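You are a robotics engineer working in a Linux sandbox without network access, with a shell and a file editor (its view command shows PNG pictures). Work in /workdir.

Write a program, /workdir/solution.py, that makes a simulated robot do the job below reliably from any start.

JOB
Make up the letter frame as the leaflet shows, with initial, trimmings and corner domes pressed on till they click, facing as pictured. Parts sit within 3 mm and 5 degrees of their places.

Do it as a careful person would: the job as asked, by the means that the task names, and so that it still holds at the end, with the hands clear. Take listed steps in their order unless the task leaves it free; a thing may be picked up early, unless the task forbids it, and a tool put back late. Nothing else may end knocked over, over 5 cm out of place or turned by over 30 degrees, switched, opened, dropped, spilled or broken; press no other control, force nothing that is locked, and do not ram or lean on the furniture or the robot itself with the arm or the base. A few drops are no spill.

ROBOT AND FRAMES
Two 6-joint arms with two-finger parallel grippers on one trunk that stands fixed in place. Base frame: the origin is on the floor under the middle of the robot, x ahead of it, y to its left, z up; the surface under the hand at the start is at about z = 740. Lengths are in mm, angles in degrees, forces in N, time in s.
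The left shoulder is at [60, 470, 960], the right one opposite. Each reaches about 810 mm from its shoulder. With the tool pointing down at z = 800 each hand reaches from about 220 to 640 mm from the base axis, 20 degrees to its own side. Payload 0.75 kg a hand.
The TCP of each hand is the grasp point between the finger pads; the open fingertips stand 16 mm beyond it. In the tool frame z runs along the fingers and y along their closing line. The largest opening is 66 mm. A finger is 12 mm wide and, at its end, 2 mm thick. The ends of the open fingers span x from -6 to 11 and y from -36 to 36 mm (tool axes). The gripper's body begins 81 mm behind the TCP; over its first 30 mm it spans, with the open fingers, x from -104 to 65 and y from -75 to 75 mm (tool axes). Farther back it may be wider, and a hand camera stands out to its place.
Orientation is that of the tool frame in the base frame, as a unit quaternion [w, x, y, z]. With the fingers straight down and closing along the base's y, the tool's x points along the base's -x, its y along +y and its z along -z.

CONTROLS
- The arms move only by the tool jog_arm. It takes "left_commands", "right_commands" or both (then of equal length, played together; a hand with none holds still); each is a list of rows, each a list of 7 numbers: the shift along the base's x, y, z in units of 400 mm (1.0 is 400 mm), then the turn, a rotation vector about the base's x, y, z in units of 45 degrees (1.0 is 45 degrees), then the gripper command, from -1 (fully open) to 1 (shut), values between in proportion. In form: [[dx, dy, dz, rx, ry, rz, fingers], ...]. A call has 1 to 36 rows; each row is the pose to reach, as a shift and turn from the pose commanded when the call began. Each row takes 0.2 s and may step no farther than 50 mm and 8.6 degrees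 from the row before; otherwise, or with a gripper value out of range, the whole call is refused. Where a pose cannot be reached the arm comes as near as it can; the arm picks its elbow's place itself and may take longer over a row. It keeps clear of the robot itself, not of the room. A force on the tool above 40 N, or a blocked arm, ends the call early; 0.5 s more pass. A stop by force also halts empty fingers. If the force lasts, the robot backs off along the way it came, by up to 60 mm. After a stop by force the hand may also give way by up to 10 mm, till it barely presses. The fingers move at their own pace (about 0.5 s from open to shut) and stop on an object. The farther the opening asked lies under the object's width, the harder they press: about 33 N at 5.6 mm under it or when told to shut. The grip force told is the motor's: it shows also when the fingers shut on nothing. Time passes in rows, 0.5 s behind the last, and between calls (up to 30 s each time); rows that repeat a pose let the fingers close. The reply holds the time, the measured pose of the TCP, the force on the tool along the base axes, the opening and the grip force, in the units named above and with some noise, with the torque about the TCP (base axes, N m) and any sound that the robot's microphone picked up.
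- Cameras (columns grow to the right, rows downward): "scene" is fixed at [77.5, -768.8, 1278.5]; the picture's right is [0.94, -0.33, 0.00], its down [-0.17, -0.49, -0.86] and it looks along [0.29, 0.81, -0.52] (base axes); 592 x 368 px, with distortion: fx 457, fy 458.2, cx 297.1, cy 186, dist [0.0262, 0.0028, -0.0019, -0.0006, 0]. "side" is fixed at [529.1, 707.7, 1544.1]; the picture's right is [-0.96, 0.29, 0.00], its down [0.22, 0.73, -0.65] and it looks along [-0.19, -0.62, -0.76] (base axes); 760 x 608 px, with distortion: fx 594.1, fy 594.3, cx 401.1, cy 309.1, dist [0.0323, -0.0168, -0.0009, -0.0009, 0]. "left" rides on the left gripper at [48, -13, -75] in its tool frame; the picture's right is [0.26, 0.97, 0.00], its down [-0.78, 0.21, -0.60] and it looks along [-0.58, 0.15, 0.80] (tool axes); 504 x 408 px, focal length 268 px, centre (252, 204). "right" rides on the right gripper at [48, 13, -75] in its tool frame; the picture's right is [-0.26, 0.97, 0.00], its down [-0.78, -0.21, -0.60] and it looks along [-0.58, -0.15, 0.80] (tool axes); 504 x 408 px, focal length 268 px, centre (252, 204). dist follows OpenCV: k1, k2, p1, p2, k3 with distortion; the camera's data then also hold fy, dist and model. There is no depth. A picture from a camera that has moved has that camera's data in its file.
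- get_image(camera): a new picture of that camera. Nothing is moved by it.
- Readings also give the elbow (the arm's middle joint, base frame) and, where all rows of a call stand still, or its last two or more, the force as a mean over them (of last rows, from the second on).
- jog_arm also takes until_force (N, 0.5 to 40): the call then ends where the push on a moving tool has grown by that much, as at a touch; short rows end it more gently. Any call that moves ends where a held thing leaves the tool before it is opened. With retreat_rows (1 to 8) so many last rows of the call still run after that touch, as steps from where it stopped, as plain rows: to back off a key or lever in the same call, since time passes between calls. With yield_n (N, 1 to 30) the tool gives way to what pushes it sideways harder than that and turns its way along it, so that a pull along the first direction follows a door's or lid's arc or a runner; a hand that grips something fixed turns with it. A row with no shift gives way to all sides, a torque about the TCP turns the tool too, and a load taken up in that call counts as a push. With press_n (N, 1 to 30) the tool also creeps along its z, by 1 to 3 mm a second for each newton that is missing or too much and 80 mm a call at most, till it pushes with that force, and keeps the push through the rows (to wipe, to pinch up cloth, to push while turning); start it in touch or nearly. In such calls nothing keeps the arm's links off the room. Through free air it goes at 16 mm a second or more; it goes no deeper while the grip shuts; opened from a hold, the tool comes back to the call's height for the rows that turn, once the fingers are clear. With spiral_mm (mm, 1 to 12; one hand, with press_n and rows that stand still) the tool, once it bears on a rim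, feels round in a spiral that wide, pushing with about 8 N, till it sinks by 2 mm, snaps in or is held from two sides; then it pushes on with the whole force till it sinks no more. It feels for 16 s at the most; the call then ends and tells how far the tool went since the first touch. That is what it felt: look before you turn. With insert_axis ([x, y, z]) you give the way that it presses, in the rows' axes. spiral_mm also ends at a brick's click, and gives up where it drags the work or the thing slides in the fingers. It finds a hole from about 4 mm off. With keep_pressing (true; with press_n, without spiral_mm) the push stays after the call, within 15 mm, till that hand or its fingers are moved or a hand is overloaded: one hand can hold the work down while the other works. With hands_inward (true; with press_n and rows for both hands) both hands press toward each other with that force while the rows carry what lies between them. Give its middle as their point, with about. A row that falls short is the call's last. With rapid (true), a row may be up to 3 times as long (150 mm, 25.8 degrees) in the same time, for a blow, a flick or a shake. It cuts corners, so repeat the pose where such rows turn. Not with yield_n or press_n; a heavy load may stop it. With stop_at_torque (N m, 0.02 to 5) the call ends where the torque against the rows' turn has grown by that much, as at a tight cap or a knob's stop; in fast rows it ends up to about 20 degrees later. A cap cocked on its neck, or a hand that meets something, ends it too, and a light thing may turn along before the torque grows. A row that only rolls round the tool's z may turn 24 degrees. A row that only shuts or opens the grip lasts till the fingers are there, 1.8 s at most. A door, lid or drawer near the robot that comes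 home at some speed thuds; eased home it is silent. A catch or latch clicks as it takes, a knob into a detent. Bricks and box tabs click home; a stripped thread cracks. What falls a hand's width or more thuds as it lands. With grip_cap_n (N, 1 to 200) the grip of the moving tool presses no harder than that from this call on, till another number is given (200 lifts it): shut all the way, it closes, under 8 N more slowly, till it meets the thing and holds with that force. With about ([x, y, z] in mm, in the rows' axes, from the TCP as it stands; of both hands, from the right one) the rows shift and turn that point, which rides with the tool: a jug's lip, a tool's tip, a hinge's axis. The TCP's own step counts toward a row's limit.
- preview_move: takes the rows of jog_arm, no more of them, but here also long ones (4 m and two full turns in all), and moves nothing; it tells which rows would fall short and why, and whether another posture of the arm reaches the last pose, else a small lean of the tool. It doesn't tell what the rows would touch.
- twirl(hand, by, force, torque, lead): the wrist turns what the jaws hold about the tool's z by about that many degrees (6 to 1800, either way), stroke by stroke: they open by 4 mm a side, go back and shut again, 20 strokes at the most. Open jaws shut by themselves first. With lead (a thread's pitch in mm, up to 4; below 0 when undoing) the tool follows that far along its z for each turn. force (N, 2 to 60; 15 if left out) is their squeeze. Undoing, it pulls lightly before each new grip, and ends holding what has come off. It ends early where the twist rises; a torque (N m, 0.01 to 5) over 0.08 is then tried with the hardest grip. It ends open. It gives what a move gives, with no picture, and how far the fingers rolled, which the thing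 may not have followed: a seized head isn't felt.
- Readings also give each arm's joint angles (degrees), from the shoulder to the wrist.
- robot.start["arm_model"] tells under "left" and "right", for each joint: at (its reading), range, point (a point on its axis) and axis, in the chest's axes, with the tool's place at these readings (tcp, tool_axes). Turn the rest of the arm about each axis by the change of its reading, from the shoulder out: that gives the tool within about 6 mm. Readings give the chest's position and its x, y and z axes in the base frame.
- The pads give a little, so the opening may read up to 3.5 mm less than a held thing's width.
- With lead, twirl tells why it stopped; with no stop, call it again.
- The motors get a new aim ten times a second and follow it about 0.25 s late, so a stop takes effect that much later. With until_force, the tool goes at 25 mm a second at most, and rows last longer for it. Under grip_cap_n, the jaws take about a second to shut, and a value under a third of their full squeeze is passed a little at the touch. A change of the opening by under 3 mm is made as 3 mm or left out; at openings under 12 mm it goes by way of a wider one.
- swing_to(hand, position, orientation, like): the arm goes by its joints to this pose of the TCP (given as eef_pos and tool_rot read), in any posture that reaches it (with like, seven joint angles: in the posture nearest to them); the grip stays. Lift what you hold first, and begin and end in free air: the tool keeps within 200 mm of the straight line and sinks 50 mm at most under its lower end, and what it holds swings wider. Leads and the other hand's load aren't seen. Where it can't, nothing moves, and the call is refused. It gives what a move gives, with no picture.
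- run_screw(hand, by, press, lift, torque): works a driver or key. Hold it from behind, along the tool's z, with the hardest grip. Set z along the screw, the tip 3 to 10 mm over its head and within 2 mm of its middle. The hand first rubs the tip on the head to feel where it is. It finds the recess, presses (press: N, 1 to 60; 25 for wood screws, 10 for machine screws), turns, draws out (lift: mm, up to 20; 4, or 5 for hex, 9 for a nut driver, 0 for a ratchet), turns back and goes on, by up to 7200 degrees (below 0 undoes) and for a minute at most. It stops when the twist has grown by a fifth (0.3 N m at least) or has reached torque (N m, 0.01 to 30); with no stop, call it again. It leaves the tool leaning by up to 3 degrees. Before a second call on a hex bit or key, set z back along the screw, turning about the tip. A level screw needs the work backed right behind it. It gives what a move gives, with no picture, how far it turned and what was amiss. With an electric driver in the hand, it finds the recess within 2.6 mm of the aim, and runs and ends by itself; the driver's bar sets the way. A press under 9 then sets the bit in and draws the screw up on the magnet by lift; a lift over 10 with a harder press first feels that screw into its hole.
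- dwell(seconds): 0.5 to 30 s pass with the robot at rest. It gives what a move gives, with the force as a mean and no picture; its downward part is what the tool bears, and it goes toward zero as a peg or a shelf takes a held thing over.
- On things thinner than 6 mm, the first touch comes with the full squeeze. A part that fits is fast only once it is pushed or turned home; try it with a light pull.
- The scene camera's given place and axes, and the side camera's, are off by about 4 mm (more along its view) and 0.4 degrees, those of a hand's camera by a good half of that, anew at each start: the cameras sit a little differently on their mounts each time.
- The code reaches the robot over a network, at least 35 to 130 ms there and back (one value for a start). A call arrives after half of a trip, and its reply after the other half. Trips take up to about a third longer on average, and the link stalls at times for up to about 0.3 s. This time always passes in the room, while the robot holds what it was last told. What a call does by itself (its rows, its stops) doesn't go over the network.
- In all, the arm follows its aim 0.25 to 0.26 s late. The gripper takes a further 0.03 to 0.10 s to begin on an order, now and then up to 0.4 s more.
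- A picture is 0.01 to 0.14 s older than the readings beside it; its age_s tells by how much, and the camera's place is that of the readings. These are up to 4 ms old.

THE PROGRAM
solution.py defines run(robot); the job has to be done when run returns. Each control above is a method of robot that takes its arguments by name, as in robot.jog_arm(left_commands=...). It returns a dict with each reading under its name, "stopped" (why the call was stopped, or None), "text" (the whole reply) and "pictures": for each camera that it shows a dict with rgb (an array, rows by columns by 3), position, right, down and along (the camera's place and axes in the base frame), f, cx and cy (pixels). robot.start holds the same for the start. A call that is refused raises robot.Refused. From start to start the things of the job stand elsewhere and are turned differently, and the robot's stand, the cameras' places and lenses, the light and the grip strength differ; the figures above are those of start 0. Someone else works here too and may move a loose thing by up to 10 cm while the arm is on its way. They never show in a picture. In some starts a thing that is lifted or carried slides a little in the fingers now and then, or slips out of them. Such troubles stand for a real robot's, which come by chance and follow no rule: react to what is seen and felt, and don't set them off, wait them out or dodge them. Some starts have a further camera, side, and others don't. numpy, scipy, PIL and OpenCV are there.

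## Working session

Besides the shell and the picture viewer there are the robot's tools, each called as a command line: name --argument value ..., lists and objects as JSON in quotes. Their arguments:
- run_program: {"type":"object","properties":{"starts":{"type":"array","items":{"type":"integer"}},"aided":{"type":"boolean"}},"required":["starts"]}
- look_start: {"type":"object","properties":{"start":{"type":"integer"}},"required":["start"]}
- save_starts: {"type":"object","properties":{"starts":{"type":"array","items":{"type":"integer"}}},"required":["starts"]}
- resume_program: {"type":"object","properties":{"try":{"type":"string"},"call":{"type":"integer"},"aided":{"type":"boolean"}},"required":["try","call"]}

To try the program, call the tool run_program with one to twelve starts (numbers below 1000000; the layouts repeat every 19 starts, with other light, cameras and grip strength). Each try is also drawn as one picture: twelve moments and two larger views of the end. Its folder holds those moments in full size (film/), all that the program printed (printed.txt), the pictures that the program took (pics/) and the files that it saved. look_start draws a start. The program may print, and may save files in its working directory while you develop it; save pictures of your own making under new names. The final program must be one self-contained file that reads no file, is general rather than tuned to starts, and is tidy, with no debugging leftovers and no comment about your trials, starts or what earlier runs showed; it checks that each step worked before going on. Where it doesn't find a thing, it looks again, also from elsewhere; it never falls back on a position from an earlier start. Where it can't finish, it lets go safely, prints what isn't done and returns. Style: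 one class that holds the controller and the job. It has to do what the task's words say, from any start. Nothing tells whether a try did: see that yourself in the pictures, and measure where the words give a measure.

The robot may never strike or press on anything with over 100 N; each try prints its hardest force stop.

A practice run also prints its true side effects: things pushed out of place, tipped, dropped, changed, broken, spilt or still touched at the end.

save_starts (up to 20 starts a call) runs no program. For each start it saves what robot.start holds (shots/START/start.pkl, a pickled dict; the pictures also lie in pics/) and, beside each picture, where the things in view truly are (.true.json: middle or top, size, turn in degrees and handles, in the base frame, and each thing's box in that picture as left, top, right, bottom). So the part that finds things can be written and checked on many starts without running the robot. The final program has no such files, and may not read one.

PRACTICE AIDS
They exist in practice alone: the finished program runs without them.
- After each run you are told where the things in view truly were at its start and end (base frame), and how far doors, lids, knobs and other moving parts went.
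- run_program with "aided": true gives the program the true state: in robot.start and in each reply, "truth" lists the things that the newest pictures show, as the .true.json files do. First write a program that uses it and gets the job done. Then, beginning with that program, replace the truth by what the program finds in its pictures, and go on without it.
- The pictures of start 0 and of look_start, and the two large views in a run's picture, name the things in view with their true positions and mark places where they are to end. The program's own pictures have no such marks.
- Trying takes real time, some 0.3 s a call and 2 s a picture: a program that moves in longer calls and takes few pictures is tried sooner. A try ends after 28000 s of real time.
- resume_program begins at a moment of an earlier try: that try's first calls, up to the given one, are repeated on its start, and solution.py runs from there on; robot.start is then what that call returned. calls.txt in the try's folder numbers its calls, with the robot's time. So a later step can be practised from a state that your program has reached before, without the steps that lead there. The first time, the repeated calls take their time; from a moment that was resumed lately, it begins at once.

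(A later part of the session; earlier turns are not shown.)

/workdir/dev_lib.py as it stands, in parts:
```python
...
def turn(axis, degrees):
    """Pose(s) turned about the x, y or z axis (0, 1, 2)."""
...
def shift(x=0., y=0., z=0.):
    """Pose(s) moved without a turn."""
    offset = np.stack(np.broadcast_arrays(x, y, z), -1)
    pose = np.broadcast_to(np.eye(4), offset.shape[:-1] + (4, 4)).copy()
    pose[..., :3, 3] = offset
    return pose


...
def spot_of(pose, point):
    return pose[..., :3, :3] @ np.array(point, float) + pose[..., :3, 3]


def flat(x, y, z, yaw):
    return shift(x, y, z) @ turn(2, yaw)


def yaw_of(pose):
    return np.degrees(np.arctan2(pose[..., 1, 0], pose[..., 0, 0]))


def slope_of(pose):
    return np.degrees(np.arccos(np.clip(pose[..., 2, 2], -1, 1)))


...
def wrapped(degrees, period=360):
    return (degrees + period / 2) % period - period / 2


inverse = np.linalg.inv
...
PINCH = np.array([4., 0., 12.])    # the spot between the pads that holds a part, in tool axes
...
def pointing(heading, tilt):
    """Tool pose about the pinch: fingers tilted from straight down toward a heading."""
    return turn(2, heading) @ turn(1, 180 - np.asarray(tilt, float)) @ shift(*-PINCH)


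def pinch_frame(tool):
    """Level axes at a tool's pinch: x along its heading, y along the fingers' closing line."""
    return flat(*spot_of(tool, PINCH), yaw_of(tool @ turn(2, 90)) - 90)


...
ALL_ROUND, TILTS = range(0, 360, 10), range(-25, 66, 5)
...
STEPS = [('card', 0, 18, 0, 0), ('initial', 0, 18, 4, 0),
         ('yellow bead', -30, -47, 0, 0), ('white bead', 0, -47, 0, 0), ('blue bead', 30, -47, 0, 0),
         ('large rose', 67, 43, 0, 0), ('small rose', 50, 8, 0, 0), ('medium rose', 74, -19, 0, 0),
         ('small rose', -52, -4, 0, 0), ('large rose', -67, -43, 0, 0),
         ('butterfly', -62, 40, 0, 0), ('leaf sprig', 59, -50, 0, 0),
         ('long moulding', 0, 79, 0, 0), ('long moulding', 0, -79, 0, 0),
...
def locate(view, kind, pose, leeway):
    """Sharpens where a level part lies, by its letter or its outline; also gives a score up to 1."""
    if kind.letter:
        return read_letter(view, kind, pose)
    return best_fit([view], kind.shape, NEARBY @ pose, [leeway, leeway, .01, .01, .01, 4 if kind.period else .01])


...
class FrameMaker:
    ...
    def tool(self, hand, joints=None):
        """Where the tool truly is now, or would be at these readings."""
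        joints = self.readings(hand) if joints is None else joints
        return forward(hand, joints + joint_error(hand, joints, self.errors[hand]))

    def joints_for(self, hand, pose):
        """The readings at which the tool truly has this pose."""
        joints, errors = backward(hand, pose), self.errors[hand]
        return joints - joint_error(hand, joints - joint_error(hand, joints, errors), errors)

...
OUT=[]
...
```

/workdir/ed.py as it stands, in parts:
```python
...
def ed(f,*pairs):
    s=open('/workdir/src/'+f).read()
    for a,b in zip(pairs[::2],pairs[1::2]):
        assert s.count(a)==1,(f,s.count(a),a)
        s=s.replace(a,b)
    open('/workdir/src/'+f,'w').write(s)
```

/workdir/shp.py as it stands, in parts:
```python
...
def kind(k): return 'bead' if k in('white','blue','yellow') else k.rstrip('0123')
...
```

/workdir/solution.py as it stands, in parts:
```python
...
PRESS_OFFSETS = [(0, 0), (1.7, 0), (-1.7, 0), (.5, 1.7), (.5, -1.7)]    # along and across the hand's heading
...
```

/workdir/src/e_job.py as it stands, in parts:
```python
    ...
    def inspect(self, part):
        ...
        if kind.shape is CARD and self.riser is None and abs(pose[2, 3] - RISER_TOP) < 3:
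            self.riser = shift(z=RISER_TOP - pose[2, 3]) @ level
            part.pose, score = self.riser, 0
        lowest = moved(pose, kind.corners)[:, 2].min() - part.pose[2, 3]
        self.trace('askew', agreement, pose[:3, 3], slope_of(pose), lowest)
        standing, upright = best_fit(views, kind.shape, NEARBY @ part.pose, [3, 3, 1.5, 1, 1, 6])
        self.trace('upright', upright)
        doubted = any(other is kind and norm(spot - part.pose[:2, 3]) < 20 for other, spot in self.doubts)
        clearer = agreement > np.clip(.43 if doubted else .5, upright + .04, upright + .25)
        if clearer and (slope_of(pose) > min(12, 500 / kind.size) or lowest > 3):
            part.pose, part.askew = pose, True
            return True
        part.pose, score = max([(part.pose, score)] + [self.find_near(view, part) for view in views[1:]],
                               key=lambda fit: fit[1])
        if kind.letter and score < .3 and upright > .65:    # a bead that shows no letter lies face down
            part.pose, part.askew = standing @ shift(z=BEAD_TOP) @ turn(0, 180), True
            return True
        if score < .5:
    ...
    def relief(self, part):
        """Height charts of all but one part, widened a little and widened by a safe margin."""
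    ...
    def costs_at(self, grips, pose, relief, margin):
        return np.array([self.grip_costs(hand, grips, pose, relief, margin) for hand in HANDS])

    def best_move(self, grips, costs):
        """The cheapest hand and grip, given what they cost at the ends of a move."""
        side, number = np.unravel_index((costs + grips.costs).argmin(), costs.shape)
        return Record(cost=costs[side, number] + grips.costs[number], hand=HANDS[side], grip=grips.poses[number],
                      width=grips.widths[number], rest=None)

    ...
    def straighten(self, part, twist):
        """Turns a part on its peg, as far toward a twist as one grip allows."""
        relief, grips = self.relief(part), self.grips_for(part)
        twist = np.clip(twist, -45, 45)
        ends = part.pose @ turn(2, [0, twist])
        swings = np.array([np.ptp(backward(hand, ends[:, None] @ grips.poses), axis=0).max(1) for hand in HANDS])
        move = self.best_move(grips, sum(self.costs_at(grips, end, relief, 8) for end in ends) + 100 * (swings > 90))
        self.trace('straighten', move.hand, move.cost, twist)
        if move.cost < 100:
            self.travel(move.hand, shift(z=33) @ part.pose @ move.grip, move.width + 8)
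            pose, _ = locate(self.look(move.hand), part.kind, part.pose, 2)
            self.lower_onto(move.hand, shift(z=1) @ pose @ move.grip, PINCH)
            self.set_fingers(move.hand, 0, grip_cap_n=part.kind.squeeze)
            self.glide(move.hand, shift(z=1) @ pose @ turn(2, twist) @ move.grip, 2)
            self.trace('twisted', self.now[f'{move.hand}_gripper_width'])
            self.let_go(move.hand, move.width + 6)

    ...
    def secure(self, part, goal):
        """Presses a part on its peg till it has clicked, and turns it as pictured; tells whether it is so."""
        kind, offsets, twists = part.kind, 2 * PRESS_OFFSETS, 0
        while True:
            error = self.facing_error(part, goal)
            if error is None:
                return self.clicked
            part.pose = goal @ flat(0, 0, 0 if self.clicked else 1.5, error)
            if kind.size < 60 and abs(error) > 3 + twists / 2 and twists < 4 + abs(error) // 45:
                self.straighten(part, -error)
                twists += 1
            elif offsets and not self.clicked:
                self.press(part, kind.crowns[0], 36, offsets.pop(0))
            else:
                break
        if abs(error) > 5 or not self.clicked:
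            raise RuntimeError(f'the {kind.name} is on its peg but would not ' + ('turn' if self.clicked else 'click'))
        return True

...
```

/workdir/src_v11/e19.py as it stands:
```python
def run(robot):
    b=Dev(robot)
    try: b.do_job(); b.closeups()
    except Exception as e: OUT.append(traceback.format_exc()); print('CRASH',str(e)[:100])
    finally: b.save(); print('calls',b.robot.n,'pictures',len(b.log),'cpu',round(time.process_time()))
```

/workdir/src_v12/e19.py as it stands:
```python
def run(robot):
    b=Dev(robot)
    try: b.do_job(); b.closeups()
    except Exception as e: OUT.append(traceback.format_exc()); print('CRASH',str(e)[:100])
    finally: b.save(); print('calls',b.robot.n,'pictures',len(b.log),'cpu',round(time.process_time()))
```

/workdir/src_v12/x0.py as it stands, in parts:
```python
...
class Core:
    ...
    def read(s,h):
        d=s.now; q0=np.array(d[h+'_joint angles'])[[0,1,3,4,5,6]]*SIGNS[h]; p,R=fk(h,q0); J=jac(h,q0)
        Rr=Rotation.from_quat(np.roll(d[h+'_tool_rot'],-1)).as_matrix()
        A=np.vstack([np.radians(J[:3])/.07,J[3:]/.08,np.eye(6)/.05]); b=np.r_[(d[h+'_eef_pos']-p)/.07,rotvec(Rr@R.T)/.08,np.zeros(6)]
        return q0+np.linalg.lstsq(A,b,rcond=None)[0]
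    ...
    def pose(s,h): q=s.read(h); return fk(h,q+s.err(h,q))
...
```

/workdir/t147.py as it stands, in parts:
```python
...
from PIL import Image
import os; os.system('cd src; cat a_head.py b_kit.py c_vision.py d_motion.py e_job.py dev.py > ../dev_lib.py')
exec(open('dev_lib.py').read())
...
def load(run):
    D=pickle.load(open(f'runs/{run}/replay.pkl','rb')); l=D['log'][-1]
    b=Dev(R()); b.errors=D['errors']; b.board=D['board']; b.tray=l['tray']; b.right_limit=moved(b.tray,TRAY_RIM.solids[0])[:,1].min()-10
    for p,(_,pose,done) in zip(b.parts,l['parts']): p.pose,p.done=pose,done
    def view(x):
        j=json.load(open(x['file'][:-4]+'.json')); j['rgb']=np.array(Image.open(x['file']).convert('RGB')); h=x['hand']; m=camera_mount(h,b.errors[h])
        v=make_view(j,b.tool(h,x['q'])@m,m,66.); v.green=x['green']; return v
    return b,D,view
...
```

View /workdir/v.png

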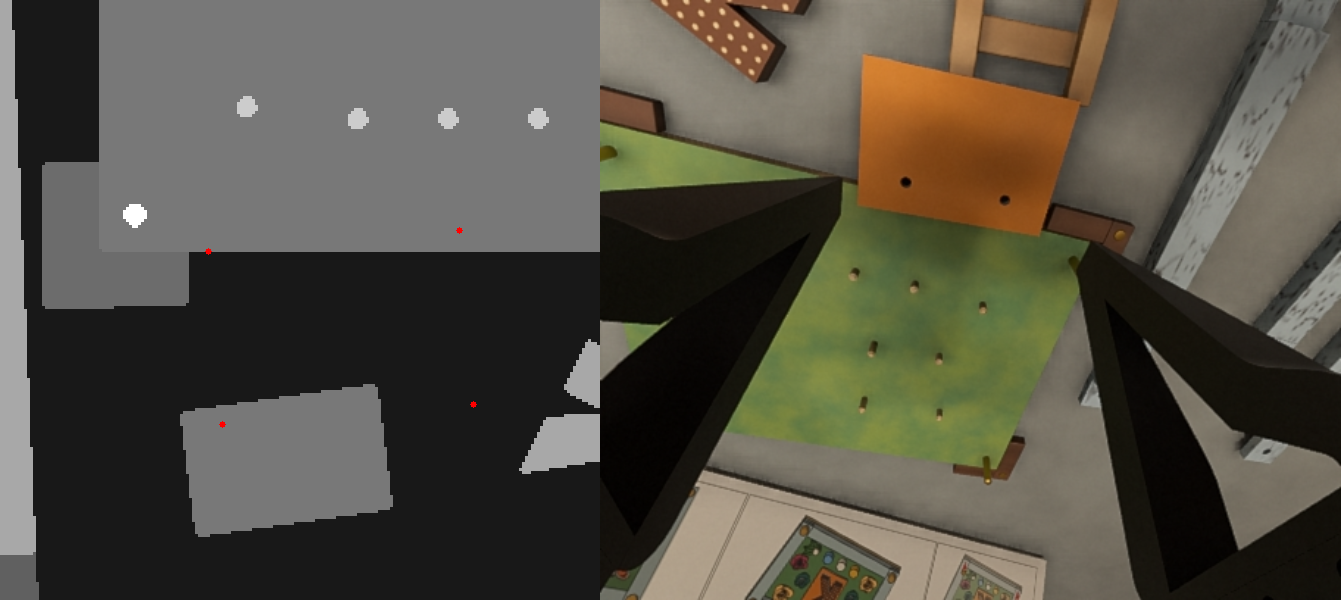

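View /workdir/v429.png

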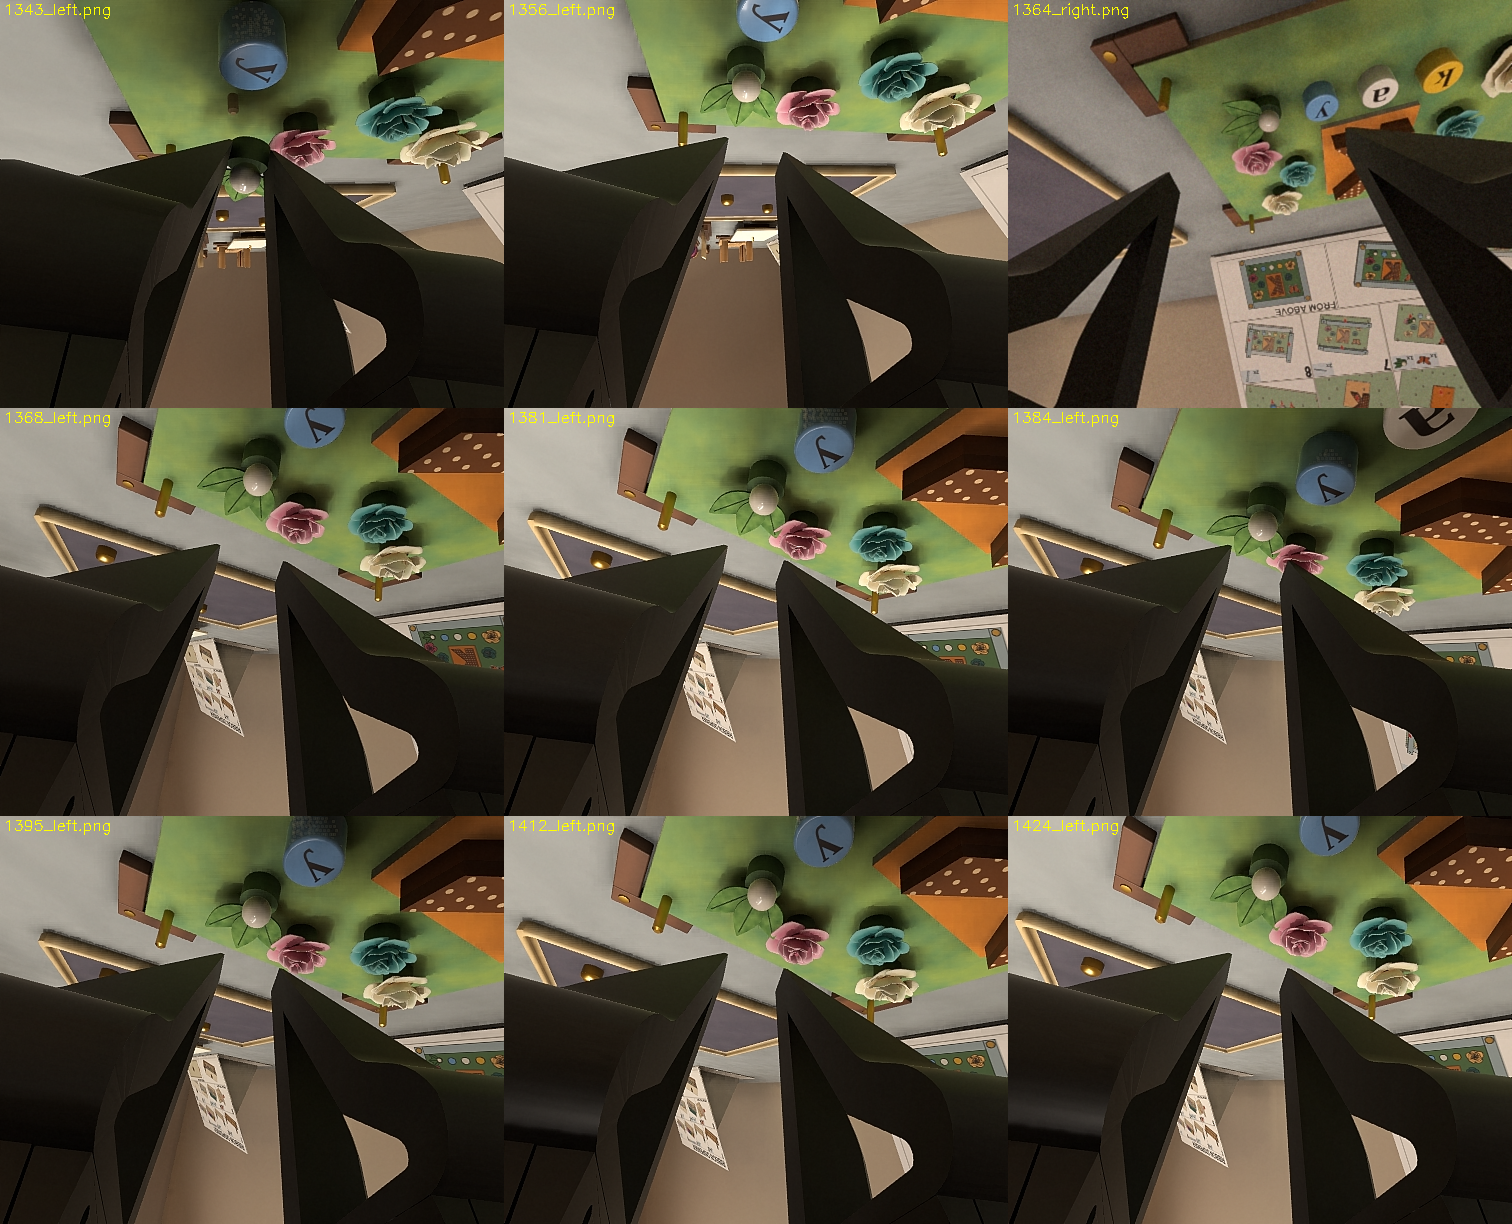

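```bash
cd /workdir; python3 - <<'EOF'
from ed import ed
ed('e_job.py', """        clearer = agreement > np.clip(.43 if doubted else .5, upright + .04, upright + .25)
""", """        bridging = kind.size > 60 and standing[2, 3] > part.pose[2, 3] + 5
        clearer = agreement > (.5 if bridging else np.clip(.43 if doubted else .5, upright + .04, upright + .25))
""")
EOF
cat > t148.py <<'EOF'
from t147 import *
b,D,view=load('053_start429')
for i,p in enumerate(b.parts[:11]): p.pose,p.done=b.board@flat(*STEPS[i][1:]),True
part=b.parts[11]; goal=b.board@flat(*STEPS[11][1:]); print(goal[:3,3],yaw_of(goal))
for x in D['log']:
    if x['n']>=1356:
        v=view(x); pose,s=locate(v,part.kind,goal,2); t=b.tool(x['hand'],x['q'])
        print(x['n'],x['hand'],round(s,2),(inverse(goal)@pose)[:3,3],round(wrapped(yaw_of(pose)-yaw_of(goal)),1),'pinch',spot_of(inverse(goal)@t,PINCH),'head',round(yaw_of(inverse(goal)@pinch_frame(t))),'tilt',round(180-slope_of(t)),x['q'])
part.pose=goal@turn(2,7); b.travel=lambda h,p,o=None: print('travel',h,spot_of(inverse(goal)@p,PINCH),yaw_of(inverse(goal)@pinch_frame(p)),180-slope_of(p),b.joints_for(h,shift(z=-33)@p))
b.look=lambda h:1/0
try: b.straighten(part,-7)
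except ZeroDivisionError: pass
print(OUT)
heading, tilt = np.array(list(product(ALL_ROUND, range(0, 66, 5)))).T
pushes = Record(poses=pointing(heading, tilt), widths=0 * tilt, costs=(tilt / 25) ** 2)
rel=b.relief(part); ev=b.relief(Record(**vars(part)))
for way in (1,-1):
    lever=np.multiply(part.kind.lever,(1,-way,1)); 
    for a in (-30,-20,-10):
        sp=shift(*spot_of(goal@turn(2,way*a),lever)); m=b.best_move(pushes,b.costs_at(pushes,sp,ev if a==-30 else rel,0)); print(way,a,m.hand,round(m.cost,1),round(180-slope_of(m.grip)),round(yaw_of(inverse(goal)@pinch_frame(m.grip))))
EOF
(python3 t147.py > o147.txt 2>&1 &); python3 t148.py; sleep 3; cat o147.txt
```

```text
[540.08 -41.71 748.18] -90.30651566448671
1356 left 0.51 [2.16 0.6  0.  ] -2.7 pinch [-5.42  1.29 47.3 ] head -3 tilt 41 [-37.67  64.58  39.69 -38.69  48.8   74.48]
1361 right 0.52 [-0.23  0.43  0.  ] -4.6 pinch [22.04 -6.42 89.52] head -14 tilt 16 [ 37.05  53.85  45.05  11.29  68.96 134.03]
1364 right 0.67 [0.11 2.31 0.  ] -3.7 pinch [  4.86 -27.21  64.79] head 90 tilt 24 [ 48.72  53.21  52.76 -19.82  60.31  52.31]
1368 left 0.51 [1.54 1.52 0.  ] -5.9 pinch [-3.55  2.16 52.14] head 16 tilt 41 [-39.02  61.88  43.94 -34.6   43.48  49.58]
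1381 left 0.57 [2.33 1.77 0.  ] 5.2 pinch [-4.04 -0.48 45.87] head 19 tilt 40 [-39.69  61.44  45.66 -32.51  41.67  45.7 ]
1384 left 0.59 [2.73 1.76 0.  ] 4.3 pinch [-5.2  -1.62 35.16] head 22 tilt 40 [-40.14  61.29  48.09 -31.85  38.44  43.33]
1395 left 0.67 [1.2  0.67 0.  ] 6.5 pinch [-3.3   0.6  41.43] head 15 tilt 40 [-38.89  63.86  41.72 -34.83  45.12  50.18]
1398 left 0.69 [1.46 0.92 0.  ] 6.5 pinch [-4.7  -2.22 35.91] head 27 tilt 35 [-41.85  63.07  42.13 -19.97  43.89  27.56]
1412 left 0.68 [1.47 1.34 0.  ] 6.7 pinch [-0.21  2.65 49.02] head 20 tilt 36 [-40.53  65.92  34.22 -24.46  50.35  36.54]
1415 left 0.68 [1.26 1.32 0.  ] 7.0 pinch [-4.99 -2.28 31.83] head 27 tilt 35 [-41.76  63.62  41.77 -20.31  43.97  28.01]
1424 left 0.69 [1.45 0.94 0.  ] 6.7 pinch [ 0.72  3.47 52.66] head 21 tilt 36 [-40.67  65.56  34.31 -23.94  50.09  35.27]
travel left [-4.9 -2.5 40.1] 27.0 35.0 [-41.8   65.91  42.2  -21.23  40.98  29.  ]
['0 straighten left 21.25 -7']
1 -30 right 0.6 15 130
1 -20 right 0.6 15 130
1 -10 right 0.6 15 130
-1 -30 right 103.4 25 130
-1 -20 right 103.3 25 130
-1 -10 right 103.2 25 130
riser [426. 124. 750.] -171.9092798622979
[368, 373, 377]
0 inspect card 0.53 0.73 [472.6 108.4 740.0] -176.00 [-1.4 0.4]
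0 askew 0.71 [472.2 108.0 748.6] 2.09 7.34
0 upright 0.70
0 truth ()
True [[ -1.     0.07   0.04 472.2 ]
 [ -0.07  -1.    -0.   107.96]
 [  0.04  -0.     1.   748.57]
 [  0.     0.     0.     1.  ]]
taking [0.   2.15] [2.03 9.75]
2.032871697192623
```

```bash
cd /workdir; python3 - <<'EOF'
from ed import ed
ed('e_job.py', """        move = self.best_move(grips, sum(self.costs_at(grips, end, relief, 8) for end in ends) + 100 * (swings > 90))
""", """        unfit = (swings > 90) | (grips.rough * (abs(twist) < 4.6) > 0)    # a rough grip spoils a small twist
        move = self.best_move(grips, sum(self.costs_at(grips, end, relief, 8) for end in ends) + 100 * unfit)
""", """        kind, offsets, twists = part.kind, 2 * PRESS_OFFSETS, 0
""", """        kind, offsets, tried = part.kind, 2 * PRESS_OFFSETS, []
""", """            if kind.size < 60 and abs(error) > 3 + twists / 2 and twists < 4 + abs(error) // 45:
                self.straighten(part, -error)
                twists += 1
""", """            if kind.size < 60 and abs(error) > 3 + len(tried) / 2 and len(tried) < 4 + abs(error) // 45:
                in_vain = sum(abs(error) > 4.6 and abs(error - earlier) < 1.5 for earlier in tried)
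                self.straighten(part, -error - 4 * np.sign(error) * in_vain)
                tried.append(error)
""")
EOF
./mk.sh e19.py; (timeout 100 python3 mock.py 11 2 .15 > m1.txt 2>&1 &); python3 - <<'EOF'
from t147 import *
b,D,view=load('053_start429')
for i,p in enumerate(b.parts[:11]): p.pose,p.done=b.board@flat(*STEPS[i][1:]),True
b.travel=lambda *a,**k: None; b.lower_onto=b.set_fingers=b.glide=b.let_go=b.travel; b.look=lambda h:None; b.clicked=True
import t147; t147.locate=lambda v,k,p,l:(p,.9)
for i,errs in ((11,[-3.7]*9),(11,[6.5,6.7,6.6,1]),(10,[4,1]),(3,[100,55,10,1])):
    part=b.parts[i]; goal=b.board@flat(*STEPS[i][1:]); E=list(errs); b.facing_error=lambda *a:E.pop(0); OUT.clear(); part.done=False
    print(part.kind.name,b.secure(part,goal),[o for o in OUT if 'straighten' in o]); part.done=True
EOF
sleep 12; cat m1.txt; ./mk.sh; python3 strip.py; python3 -c "import ast;ast.parse(open('solution.py').read())"; grep -c "self.trace" solution.py; cp solution.py final_v13.py; cp -r src src_v13; diff final_v12.py solution.py
```

```text
leaf sprig True ['0 straighten left 122.81 3.70', '0 straighten left 122.81 3.70']
leaf sprig True ['0 straighten left 21.44 -6.50', '0 straighten left 119.54 -10.70', '0 straighten left 120.24 -14.60']
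butterfly True ['0 straighten left 5.05 -4']
white bead True ['0 straighten left 3.46 -45', '0 straighten left 2.96 -45', '0 straighten left 1.54 -10']
0
1379c1379,1380
<         clearer = agreement > np.clip(.43 if doubted else .5, upright + .04, upright + .25)
---
>         bridging = kind.size > 60 and standing[2, 3] > part.pose[2, 3] + 5
>         clearer = agreement > (.5 if bridging else np.clip(.43 if doubted else .5, upright + .04, upright + .25))
1754c1755,1756
<         move = self.best_move(grips, sum(self.costs_at(grips, end, relief, 8) for end in ends) + 100 * (swings > 90))
---
>         unfit = (swings > 90) | (grips.rough * (abs(twist) < 4.6) > 0)    # a rough grip spoils a small twist
>         move = self.best_move(grips, sum(self.costs_at(grips, end, relief, 8) for end in ends) + 100 * unfit)
1776c1778
<         kind, offsets, twists = part.kind, 2 * PRESS_OFFSETS, 0
---
>         kind, offsets, tried = part.kind, 2 * PRESS_OFFSETS, []
1782,1784c1784,1787
<             if kind.size < 60 and abs(error) > 3 + twists / 2 and twists < 4 + abs(error) // 45:
<                 self.straighten(part, -error)
<                 twists += 1
---
>             if kind.size < 60 and abs(error) > 3 + len(tried) / 2 and len(tried) < 4 + abs(error) // 45:
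>                 in_vain = sum(abs(error) > 4.6 and abs(error - earlier) < 1.5 for earlier in tried)
>                 self.straighten(part, -error - 4 * np.sign(error) * in_vain)
>                 tried.append(error)
```

```bash
cd /workdir; for i in $(seq 30); do pgrep -f mock.py >/dev/null || break; sleep 1; done; cat m1.txt; grep -n "Traceback\|FAILED" mock.txt | head -3; cmp solution.py final_v13.py && tail -4 solution.py
```

```text
x
The frame is made up.


def run(robot):
    FrameMaker(robot).do_job()
```

run_program --starts '[448,436,422,423,424,425,426,427,428,430]'

```text
start 448: the program ran to its end; ended at 3118 s after 1948 calls; force stops 0; side effects: none; picture: runs/054_start448/film.png
truly, at the start (base frame, mm): long moulding middle [591.0, 177.0, 746.0], turned -6.0 degrees; short moulding middle [477.0, 236.0, 746.0], turned -1.0 degrees; long moulding middle [551.0, 315.0, 746.0], turned -5.0 degrees; short moulding middle [576.0, 395.0, 746.0], turned -5.0 degrees; mount card middle [430.0, 58.0, 752.0], turned 6.0 degrees; dotted initial middle [420.0, -83.0, 746.0], turned -45.0 degrees; corner dome middle [479.0, -221.0, 751.0], turned -87.0 degrees; corner dome middle [487.0, -395.0, 751.0], turned -87.0 degrees; corner dome middle [542.0, -276.0, 751.0], turned -87.0 degrees; corner dome middle [604.0, -332.0, 751.0], turned -87.0 degrees; large rose middle [602.0, -274.0, 755.0], turned -87.0 degrees; large rose middle [484.0, -337.0, 755.0], turned -17.0 degrees; small rose middle [539.0, -218.0, 753.0], turned -57.0 degrees; small rose middle [667.0, -387.0, 753.0], turned 53.0 degrees; medium rose middle [547.0, -392.0, 754.0], turned -77.0 degrees; leaf sprig middle [667.0, -219.0, 753.0], turned -37.0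 degrees
truly, at the end (base frame, mm): long moulding middle [667.0, 20.0, 754.0], turned -90.0 degrees; short moulding middle [588.0, 124.0, 754.0], turned 0.0 degrees; long moulding middle [508.0, 20.0, 754.0], turned -90.0 degrees; short moulding middle [588.0, -84.0, 754.0], turned 180.0 degrees; mount card middle [606.0, 20.0, 750.0], turned -89.0 degrees; dotted initial middle [606.0, 20.0, 758.0], turned -90.0 degrees; corner dome middle [667.0, 124.0, 767.0], turned 151.0 degrees; corner dome middle [508.0, -84.0, 767.0], turned 0.0 degrees; corner dome middle [666.0, -84.0, 767.0], turned -32.0 degrees; corner dome middle [509.0, 124.0, 767.0], turned -135.0 degrees; large rose middle [630.0, -47.0, 759.0], turned -88.0 degrees; large rose middle [545.0, 87.0, 759.0], turned -90.0 degrees; small rose middle [595.0, -30.0, 757.0], turned -92.0 degrees; small rose middle [584.0, 72.0, 757.0], turned -92.0 degrees; medium rose middle [568.0, -54.0, 758.0], turned -90.0 degrees; leaf sprig middle [538.0, -49.0, 757.0], turned -89.0 degrees
The frame is made up.

start 436: the program ran to its end; ended at 4766 s after 2726 calls; force stops 0; side effects: none; picture: runs/054_start436/film.png
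truly, at the start (base frame, mm): long moulding middle [490.0, 225.0, 746.0], turned 3.0 degrees; short moulding middle [458.0, 312.0, 746.0], turned -4.0 degrees; long moulding middle [471.0, 489.0, 746.0], turned 179.0 degrees; short moulding middle [534.0, 363.0, 746.0], turned 0.0 degrees; mount card middle [428.0, 123.0, 752.0], turned 6.0 degrees; dotted initial middle [431.0, 5.0, 746.0], turned 153.0 degrees; corner dome middle [412.0, -173.0, 751.0], turned -87.0 degrees; corner dome middle [422.0, -347.0, 751.0], turned -87.0 degrees; corner dome middle [475.0, -228.0, 751.0], turned -87.0 degrees; corner dome middle [539.0, -282.0, 751.0], turned -87.0 degrees; large rose middle [535.0, -224.0, 755.0], turned -87.0 degrees; large rose middle [419.0, -289.0, 755.0], turned -17.0 degrees; small rose middle [472.0, -170.0, 753.0], turned -57.0 degrees; small rose middle [602.0, -336.0, 753.0], turned 53.0 degrees; medium rose middle [482.0, -343.0, 754.0], turned -77.0 degrees; leaf sprig middle [600.0, -169.0, 753.0], turned -37.0 degrees
truly, at the end (base frame, mm): long moulding middle [668.0, 71.0, 754.0], turned -90.0 degrees; short moulding middle [589.0, 175.0, 754.0], turned 180.0 degrees; long moulding middle [510.0, 71.0, 754.0], turned -90.0 degrees; short moulding middle [589.0, -33.0, 760.0], turned 180.0 degrees; mount card middle [607.0, 71.0, 750.0], turned -90.0 degrees; dotted initial middle [607.0, 70.0, 758.0], turned -90.0 degrees; corner dome middle [412.0, -173.0, 751.0], turned -87.0 degrees; corner dome middle [422.0, -346.0, 751.0], turned -87.0 degrees; corner dome middle [476.0, -227.0, 751.0], turned -87.0 degrees; corner dome middle [539.0, -282.0, 751.0], turned -87.0 degrees; large rose middle [632.0, 4.0, 759.0], turned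 -89.0 degrees; large rose middle [546.0, 138.0, 759.0], turned -90.0 degrees; small rose middle [597.0, 21.0, 757.0], turned -92.0 degrees; small rose middle [585.0, 123.0, 757.0], turned -90.0 degrees; medium rose middle [570.0, -3.0, 758.0], turned -89.0 degrees; leaf sprig middle [539.0, 2.0, 757.0], turned -90.0 degrees
the right arm was stopped: stopped in row 8 (right hand): the held thing left the tool; the commanded pose is now the measured one
Stopped: the short moulding would not go on
Not done: short moulding, corner dome, corner dome, corner dome, corner dome

start 422: the program ran to its end; ended at 2882 s after 1824 calls; force stops 0; side effects: none; picture: runs/054_start422/film.png
truly, at the start (base frame, mm): long moulding middle [472.0, 252.0, 746.0], turned 6.0 degrees; short moulding middle [514.0, 314.0, 746.0], turned -1.0 degrees; long moulding middle [406.0, 362.0, 746.0], turned 5.0 degrees; short moulding middle [660.0, 416.0, 746.0], turned 163.0 degrees; mount card middle [358.0, 123.0, 752.0], turned -25.0 degrees; dotted initial middle [356.0, -26.0, 746.0], turned -117.0 degrees; corner dome middle [358.0, -184.0, 751.0], turned -76.0 degrees; corner dome middle [402.0, -352.0, 751.0], turned -76.0 degrees; corner dome middle [431.0, -225.0, 751.0], turned -76.0 degrees; corner dome middle [504.0, -266.0, 751.0], turned -76.0 degrees; large rose middle [489.0, -210.0, 755.0], turned -76.0 degrees; large rose middle [387.0, -296.0, 755.0], turned -6.0 degrees; small rose middle [417.0, -169.0, 753.0], turned -46.0 degrees; small rose middle [576.0, -307.0, 753.0], turned 64.0 degrees; medium rose middle [460.0, -337.0, 754.0], turned -66.0 degrees; leaf sprig middle [541.0, -143.0, 753.0], turned -26.0 degrees
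truly, at the end (base frame, mm): long moulding middle [618.0, 71.0, 754.0], turned -90.0 degrees; short moulding middle [538.0, 174.0, 754.0], turned 0.0 degrees; long moulding middle [459.0, 70.0, 754.0], turned 90.0 degrees; short moulding middle [539.0, -33.0, 754.0], turned 0.0 degrees; mount card middle [557.0, 71.0, 750.0], turned -90.0 degrees; dotted initial middle [556.0, 70.0, 758.0], turned -90.0 degrees; corner dome middle [459.0, 174.0, 767.0], turned 114.0 degrees; corner dome middle [459.0, -34.0, 767.0], turned -172.0 degrees; corner dome middle [617.0, 175.0, 767.0], turned 163.0 degrees; corner dome middle [617.0, -33.0, 767.0], turned -162.0 degrees; large rose middle [581.0, 4.0, 759.0], turned -89.0 degrees; large rose middle [495.0, 137.0, 759.0], turned -90.0 degrees; small rose middle [546.0, 20.0, 757.0], turned -91.0 degrees; small rose middle [534.0, 122.0, 757.0], turned -89.0 degrees; medium rose middle [519.0, -4.0, 758.0], turned -89.0 degrees; leaf sprig middle [488.0, 2.0, 757.0], turned -90.0 degrees
The frame is made up.

start 423: the program ran to its end; ended at 2361 s after 1587 calls; force stops 0; side effects: none; picture: runs/054_start423/film.png
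truly, at the start (base frame, mm): long moulding middle [564.0, 99.0, 746.0], turned 0.0 degrees; short moulding middle [456.0, 152.0, 746.0], turned -4.0 degrees; long moulding middle [492.0, 214.0, 746.0], turned -4.0 degrees; short moulding middle [670.0, 285.0, 746.0], turned 165.0 degrees; mount card middle [360.0, 10.0, 752.0], turned -17.0 degrees; dotted initial middle [334.0, -106.0, 746.0], turned 108.0 degrees; corner dome middle [397.0, -356.0, 751.0], turned -71.0 degrees; corner dome middle [453.0, -520.0, 751.0], turned -71.0 degrees; corner dome middle [473.0, -391.0, 751.0], turned -71.0 degrees; corner dome middle [548.0, -426.0, 751.0], turned -71.0 degrees; large rose middle [529.0, -372.0, 755.0], turned -71.0 degrees; large rose middle [435.0, -465.0, 755.0], turned -1.0 degrees; small rose middle [454.0, -336.0, 753.0], turned -41.0 degrees; small rose middle [624.0, -462.0, 753.0], turned 69.0 degrees; medium rose middle [510.0, -501.0, 754.0], turned -61.0 degrees; leaf sprig middle [576.0, -301.0, 753.0], turned -21.0 degrees
truly, at the end (base frame, mm): long moulding middle [618.0, -80.0, 754.0], turned -90.0 degrees; short moulding middle [538.0, 24.0, 754.0], turned 0.0 degrees; long moulding middle [459.0, -80.0, 754.0], turned -90.0 degrees; short moulding middle [538.0, -184.0, 754.0], turned 0.0 degrees; mount card middle [556.0, -80.0, 750.0], turned -90.0 degrees; dotted initial middle [556.0, -81.0, 758.0], turned -90.0 degrees; corner dome middle [459.0, 24.0, 767.0], turned -137.0 degrees; corner dome middle [459.0, -184.0, 767.0], turned -156.0 degrees; corner dome middle [617.0, 24.0, 767.0], turned 166.0 degrees; corner dome middle [617.0, -184.0, 767.0], turned -156.0 degrees; large rose middle [581.0, -147.0, 759.0], turned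 -89.0 degrees; large rose middle [495.0, -13.0, 759.0], turned -90.0 degrees; small rose middle [546.0, -130.0, 757.0], turned -89.0 degrees; small rose middle [534.0, -28.0, 757.0], turned -90.0 degrees; medium rose middle [519.0, -154.0, 758.0], turned -90.0 degrees; leaf sprig middle [488.0, -149.0, 757.0], turned -89.0 degrees
The frame is made up.

start 424: the program ran to its end; ended at 2571 s after 1634 calls; force stops 0; side effects: none; picture: runs/054_start424/film.png
truly, at the start (base frame, mm): long moulding middle [378.0, 239.0, 746.0], turned -8.0 degrees; short moulding middle [325.0, 302.0, 746.0], turned 0.0 degrees; long moulding middle [370.0, 368.0, 746.0], turned 0.0 degrees; short moulding middle [370.0, 451.0, 746.0], turned -171.0 degrees; mount card middle [240.0, 144.0, 752.0], turned 9.0 degrees; dotted initial middle [247.0, -26.0, 746.0], turned 167.0 degrees; corner dome middle [354.0, -166.0, 751.0], turned -87.0 degrees; corner dome middle [365.0, -340.0, 751.0], turned -87.0 degrees; corner dome middle [418.0, -221.0, 751.0], turned -87.0 degrees; corner dome middle [481.0, -275.0, 751.0], turned -87.0 degrees; large rose middle [478.0, -217.0, 755.0], turned -87.0 degrees; large rose middle [361.0, -282.0, 755.0], turned -17.0 degrees; small rose middle [414.0, -163.0, 753.0], turned -57.0 degrees; small rose middle [545.0, -329.0, 753.0], turned 53.0 degrees; medium rose middle [425.0, -336.0, 754.0], turned -77.0 degrees; leaf sprig middle [542.0, -161.0, 753.0], turned -37.0 degrees
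truly, at the end (base frame, mm): long moulding middle [517.0, 70.0, 754.0], turned 90.0 degrees; short moulding middle [438.0, 173.0, 754.0], turned 0.0 degrees; long moulding middle [358.0, 69.0, 754.0], turned -90.0 degrees; short moulding middle [438.0, -35.0, 754.0], turned 0.0 degrees; mount card middle [456.0, 69.0, 750.0], turned -90.0 degrees; dotted initial middle [455.0, 69.0, 758.0], turned -90.0 degrees; corner dome middle [516.0, 173.0, 767.0], turned -96.0 degrees; corner dome middle [358.0, -35.0, 767.0], turned 175.0 degrees; corner dome middle [516.0, -35.0, 767.0], turned -171.0 degrees; corner dome middle [358.0, 173.0, 767.0], turned -116.0 degrees; large rose middle [480.0, 2.0, 759.0], turned -90.0 degrees; large rose middle [394.0, 136.0, 759.0], turned -90.0 degrees; small rose middle [445.0, 19.0, 757.0], turned -91.0 degrees; small rose middle [433.0, 121.0, 757.0], turned -90.0 degrees; medium rose middle [418.0, -5.0, 758.0], turned -89.0 degrees; leaf sprig middle [387.0, 1.0, 757.0], turned -90.0 degrees
The frame is made up.

start 425: the program ran to its end; ended at 2887 s after 1805 calls; force stops 0; side effects: none; picture: runs/054_start425/film.png
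truly, at the start (base frame, mm): long moulding middle [487.0, 263.0, 746.0], turned -3.0 degrees; short moulding middle [443.0, 308.0, 746.0], turned 1.0 degrees; long moulding middle [427.0, 371.0, 746.0], turned -12.0 degrees; short moulding middle [411.0, 447.0, 746.0], turned 9.0 degrees; mount card middle [312.0, 135.0, 752.0], turned -20.0 degrees; dotted initial middle [320.0, 4.0, 746.0], turned 151.0 degrees; corner dome middle [376.0, -172.0, 751.0], turned -96.0 degrees; corner dome middle [357.0, -345.0, 751.0], turned -96.0 degrees; corner dome middle [430.0, -237.0, 751.0], turned -96.0 degrees; corner dome middle [483.0, -301.0, 751.0], turned -96.0 degrees; large rose middle [489.0, -243.0, 755.0], turned -96.0 degrees; large rose middle [363.0, -287.0, 755.0], turned -26.0 degrees; small rose middle [436.0, -179.0, 753.0], turned -66.0 degrees; small rose middle [536.0, -365.0, 753.0], turned 44.0 degrees; medium rose middle [416.0, -352.0, 754.0], turned -86.0 degrees; leaf sprig middle [562.0, -200.0, 753.0], turned -46.0 degrees
truly, at the end (base frame, mm): long moulding middle [567.0, 70.0, 754.0], turned -90.0 degrees; short moulding middle [488.0, 173.0, 754.0], turned 0.0 degrees; long moulding middle [408.0, 69.0, 754.0], turned 90.0 degrees; short moulding middle [488.0, -35.0, 754.0], turned -180.0 degrees; mount card middle [506.0, 69.0, 750.0], turned -90.0 degrees; dotted initial middle [506.0, 69.0, 758.0], turned -90.0 degrees; corner dome middle [567.0, 174.0, 767.0], turned -5.0 degrees; corner dome middle [409.0, -35.0, 767.0], turned -4.0 degrees; corner dome middle [567.0, -34.0, 767.0], turned 171.0 degrees; corner dome middle [409.0, 173.0, 767.0], turned 68.0 degrees; large rose middle [531.0, 2.0, 759.0], turned -91.0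 degrees; large rose middle [445.0, 136.0, 759.0], turned -90.0 degrees; small rose middle [496.0, 19.0, 757.0], turned -90.0 degrees; small rose middle [484.0, 121.0, 757.0], turned -90.0 degrees; medium rose middle [469.0, -5.0, 758.0], turned -89.0 degrees; leaf sprig middle [438.0, 1.0, 757.0], turned -90.0 degrees
The frame is made up.

start 426: the program ran to its end; ended at 2614 s after 1646 calls; force stops 0; side effects: none; picture: runs/054_start426/film.png
truly, at the start (base frame, mm): long moulding middle [412.0, 212.0, 746.0], turned -3.0 degrees; short moulding middle [382.0, 422.0, 746.0], turned 9.0 degrees; long moulding middle [430.0, 299.0, 746.0], turned 8.0 degrees; short moulding middle [525.0, 362.0, 746.0], turned -4.0 degrees; mount card middle [335.0, 121.0, 752.0], turned 7.0 degrees; dotted initial middle [305.0, -103.0, 746.0], turned 19.0 degrees; corner dome middle [299.0, -212.0, 751.0], turned -90.0 degrees; corner dome middle [300.0, -386.0, 751.0], turned -90.0 degrees; corner dome middle [359.0, -269.0, 751.0], turned -90.0 degrees; corner dome middle [420.0, -327.0, 751.0], turned -90.0 degrees; large rose middle [419.0, -269.0, 755.0], turned -90.0 degrees; large rose middle [300.0, -328.0, 755.0], turned -20.0 degrees; small rose middle [359.0, -211.0, 753.0], turned -60.0 degrees; small rose middle [480.0, -384.0, 753.0], turned 50.0 degrees; medium rose middle [360.0, -385.0, 754.0], turned -80.0 degrees; leaf sprig middle [486.0, -216.0, 753.0], turned -40.0 degrees
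truly, at the end (base frame, mm): long moulding middle [567.0, 20.0, 754.0], turned -90.0 degrees; short moulding middle [488.0, -84.0, 754.0], turned 180.0 degrees; long moulding middle [408.0, 20.0, 754.0], turned 90.0 degrees; short moulding middle [488.0, 124.0, 754.0], turned 180.0 degrees; mount card middle [506.0, 20.0, 750.0], turned -90.0 degrees; dotted initial middle [506.0, 19.0, 758.0], turned -90.0 degrees; corner dome middle [567.0, 124.0, 767.0], turned 7.0 degrees; corner dome middle [408.0, -84.0, 767.0], turned 175.0 degrees; corner dome middle [566.0, -84.0, 767.0], turned 180.0 degrees; corner dome middle [409.0, 124.0, 767.0], turned -144.0 degrees; large rose middle [530.0, -47.0, 759.0], turned -89.0 degrees; large rose middle [445.0, 87.0, 759.0], turned -90.0 degrees; small rose middle [496.0, -30.0, 757.0], turned -91.0 degrees; small rose middle [484.0, 72.0, 757.0], turned -88.0 degrees; medium rose middle [468.0, -54.0, 758.0], turned -90.0 degrees; leaf sprig middle [438.0, -49.0, 757.0], turned -90.0 degrees
The frame is made up.

start 427: the program ran to its end; ended at 2661 s after 1744 calls; force stops 0; side effects: none; picture: runs/054_start427/film.png
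truly, at the start (base frame, mm): long moulding middle [411.0, 250.0, 746.0], turned 1.0 degrees; short moulding middle [473.0, 297.0, 746.0], turned -2.0 degrees; long moulding middle [425.0, 364.0, 746.0], turned -1.0 degrees; short moulding middle [381.0, 422.0, 746.0], turned -170.0 degrees; mount card middle [320.0, 88.0, 752.0], turned -6.0 degrees; dotted initial middle [291.0, -14.0, 746.0], turned 11.0 degrees; corner dome middle [339.0, -147.0, 751.0], turned -101.0 degrees; corner dome middle [306.0, -317.0, 751.0], turned -101.0 degrees; corner dome middle [387.0, -215.0, 751.0], turned -101.0 degrees; corner dome middle [435.0, -283.0, 751.0], turned -101.0 degrees; large rose middle [446.0, -226.0, 755.0], turned -101.0 degrees; large rose middle [317.0, -261.0, 755.0], turned -31.0 degrees; small rose middle [398.0, -158.0, 753.0], turned -71.0 degrees; small rose middle [483.0, -351.0, 753.0], turned 39.0 degrees; medium rose middle [365.0, -329.0, 754.0], turned -91.0 degrees; leaf sprig middle [522.0, -188.0, 753.0], turned -51.0 degrees
truly, at the end (base frame, mm): long moulding middle [567.0, 71.0, 754.0], turned 90.0 degrees; short moulding middle [488.0, 175.0, 754.0], turned 0.0 degrees; long moulding middle [409.0, 71.0, 754.0], turned 90.0 degrees; short moulding middle [488.0, -33.0, 754.0], turned -180.0 degrees; mount card middle [506.0, 71.0, 750.0], turned -90.0 degrees; dotted initial middle [506.0, 70.0, 758.0], turned -90.0 degrees; corner dome middle [567.0, 175.0, 767.0], turned -130.0 degrees; corner dome middle [409.0, -33.0, 767.0], turned 171.0 degrees; corner dome middle [567.0, -33.0, 767.0], turned -14.0 degrees; corner dome middle [409.0, 175.0, 767.0], turned 73.0 degrees; large rose middle [531.0, 4.0, 759.0], turned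 -89.0 degrees; large rose middle [445.0, 138.0, 759.0], turned -90.0 degrees; small rose middle [496.0, 21.0, 757.0], turned -90.0 degrees; small rose middle [484.0, 123.0, 757.0], turned -90.0 degrees; medium rose middle [469.0, -3.0, 758.0], turned -89.0 degrees; leaf sprig middle [438.0, 2.0, 757.0], turned -90.0 degrees
The frame is made up.

start 428: the program ran to its end; ended at 2440 s after 1668 calls; force stops 0; side effects: none; picture: runs/054_start428/film.png
truly, at the start (base frame, mm): long moulding middle [427.0, 463.0, 746.0], turned -176.0 degrees; short moulding middle [573.0, 257.0, 746.0], turned 159.0 degrees; long moulding middle [449.0, 374.0, 746.0], turned -1.0 degrees; short moulding middle [443.0, 414.0, 746.0], turned -1.0 degrees; mount card middle [313.0, 105.0, 752.0], turned -10.0 degrees; dotted initial middle [280.0, -68.0, 746.0], turned 179.0 degrees; corner dome middle [358.0, -175.0, 751.0], turned -93.0 degrees; corner dome middle [349.0, -349.0, 751.0], turned -93.0 degrees; corner dome middle [415.0, -236.0, 751.0], turned -93.0 degrees; corner dome middle [472.0, -297.0, 751.0], turned -93.0 degrees; large rose middle [475.0, -239.0, 755.0], turned -93.0 degrees; large rose middle [352.0, -291.0, 755.0], turned -23.0 degrees; small rose middle [418.0, -178.0, 753.0], turned -63.0 degrees; small rose middle [529.0, -358.0, 753.0], turned 47.0 degrees; medium rose middle [409.0, -352.0, 754.0], turned -83.0 degrees; leaf sprig middle [544.0, -191.0, 753.0], turned -43.0 degrees
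truly, at the end (base frame, mm): long moulding middle [408.0, 70.0, 754.0], turned 90.0 degrees; short moulding middle [487.0, 174.0, 754.0], turned -180.0 degrees; long moulding middle [566.0, 70.0, 754.0], turned 90.0 degrees; short moulding middle [487.0, -34.0, 754.0], turned 180.0 degrees; mount card middle [506.0, 70.0, 750.0], turned -89.0 degrees; dotted initial middle [505.0, 70.0, 758.0], turned -90.0 degrees; corner dome middle [566.0, 174.0, 767.0], turned -1.0 degrees; corner dome middle [408.0, -34.0, 767.0], turned -179.0 degrees; corner dome middle [566.0, -34.0, 767.0], turned 176.0 degrees; corner dome middle [408.0, 174.0, 767.0], turned 89.0 degrees; large rose middle [530.0, 3.0, 759.0], turned -90.0 degrees; large rose middle [444.0, 137.0, 759.0], turned -88.0 degrees; small rose middle [495.0, 20.0, 757.0], turned -91.0 degrees; small rose middle [483.0, 122.0, 757.0], turned -90.0 degrees; medium rose middle [468.0, -4.0, 758.0], turned -89.0 degrees; leaf sprig middle [437.0, 2.0, 757.0], turned -90.0 degrees
The frame is made up.

start 430: the program ran to its end; ended at 2468 s after 1533 calls; force stops 0; side effects: none; picture: runs/054_start430/film.png
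truly, at the start (base frame, mm): long moulding middle [450.0, 324.0, 746.0], turned 180.0 degrees; short moulding middle [473.0, 138.0, 746.0], turned 3.0 degrees; long moulding middle [330.0, 274.0, 746.0], turned -6.0 degrees; short moulding middle [356.0, 367.0, 746.0], turned 176.0 degrees; mount card middle [267.0, 70.0, 752.0], turned 16.0 degrees; dotted initial middle [294.0, -78.0, 746.0], turned 25.0 degrees; corner dome middle [298.0, -231.0, 751.0], turned -92.0 degrees; corner dome middle [291.0, -405.0, 751.0], turned -92.0 degrees; corner dome middle [356.0, -292.0, 751.0], turned -92.0 degrees; corner dome middle [413.0, -352.0, 751.0], turned -92.0 degrees; large rose middle [416.0, -294.0, 755.0], turned -92.0 degrees; large rose middle [294.0, -347.0, 755.0], turned -22.0 degrees; small rose middle [358.0, -234.0, 753.0], turned -62.0 degrees; small rose middle [471.0, -413.0, 753.0], turned 48.0 degrees; medium rose middle [351.0, -408.0, 754.0], turned -82.0 degrees; leaf sprig middle [485.0, -245.0, 753.0], turned -42.0 degrees
truly, at the end (base frame, mm): long moulding middle [359.0, -29.0, 754.0], turned 90.0 degrees; short moulding middle [439.0, 75.0, 754.0], turned 0.0 degrees; long moulding middle [517.0, -30.0, 754.0], turned 90.0 degrees; short moulding middle [438.0, -133.0, 754.0], turned 180.0 degrees; mount card middle [457.0, -30.0, 750.0], turned -90.0 degrees; dotted initial middle [456.0, -30.0, 758.0], turned -90.0 degrees; corner dome middle [518.0, 74.0, 767.0], turned 180.0 degrees; corner dome middle [359.0, -133.0, 767.0], turned -180.0 degrees; corner dome middle [517.0, -134.0, 767.0], turned 176.0 degrees; corner dome middle [360.0, 75.0, 767.0], turned -143.0 degrees; large rose middle [481.0, -97.0, 759.0], turned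 -90.0 degrees; large rose middle [395.0, 37.0, 759.0], turned -90.0 degrees; small rose middle [446.0, -80.0, 757.0], turned -90.0 degrees; small rose middle [434.0, 22.0, 757.0], turned -91.0 degrees; medium rose middle [419.0, -104.0, 758.0], turned -90.0 degrees; leaf sprig middle [388.0, -98.0, 757.0], turned -90.0 degrees
The frame is made up.
```

```bash
cd /workdir; cmp solution.py runs/054_start430/solution.py && echo same; cat > t149.py <<'EOF'
import glob,json,cv2,numpy as np
B={448:(588,20),422:(538,70),423:(538,-80),424:(438,69),425:(488,69),426:(488,20),427:(488,71),428:(487,70),430:(438,-30)}
tiles=[]
for s,(bx,by) in B.items():
    F=sorted(glob.glob(f'runs/054_start{s}/pics/*.json'),key=lambda f:int(f.split('/')[-1].split('_')[0]))[-60:]
    u,v=np.meshgrid(np.linspace(-100,100,500),np.linspace(72,-72,360)); P=np.stack([bx+v,by-u,0*u+760],-1); best=None
    key=(abs(u)<45)&(abs(v+47)<10)|(abs(u+62)<20)&(abs(v-40)<15)
    for f in F:
        j=json.load(open(f)); d=P-j['position']; z=np.maximum(d@j['along'],1); x=j['cx']+j['f']*(d@j['right'])/z; y=j['cy']+j['f']*(d@j['down'])/z
        t=cv2.remap(cv2.imread(f[:-4]+'png'),np.float32(x),np.float32(y),cv2.INTER_CUBIC)
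        sc=(t.max(-1)>55)[key].mean()-z[key].mean()/1500
        if best is None or sc>best[0]: best=(sc,t)
    t=best[1]; cv2.putText(t,str(s),(4,18),0,.7,(0,255,255),2); tiles.append(t)
cv2.imwrite('v.png',np.vstack([np.hstack(tiles[i:i+3]) for i in (0,3,6)]))
EOF
timeout 60 python3 t149.py
```

```text
same
```

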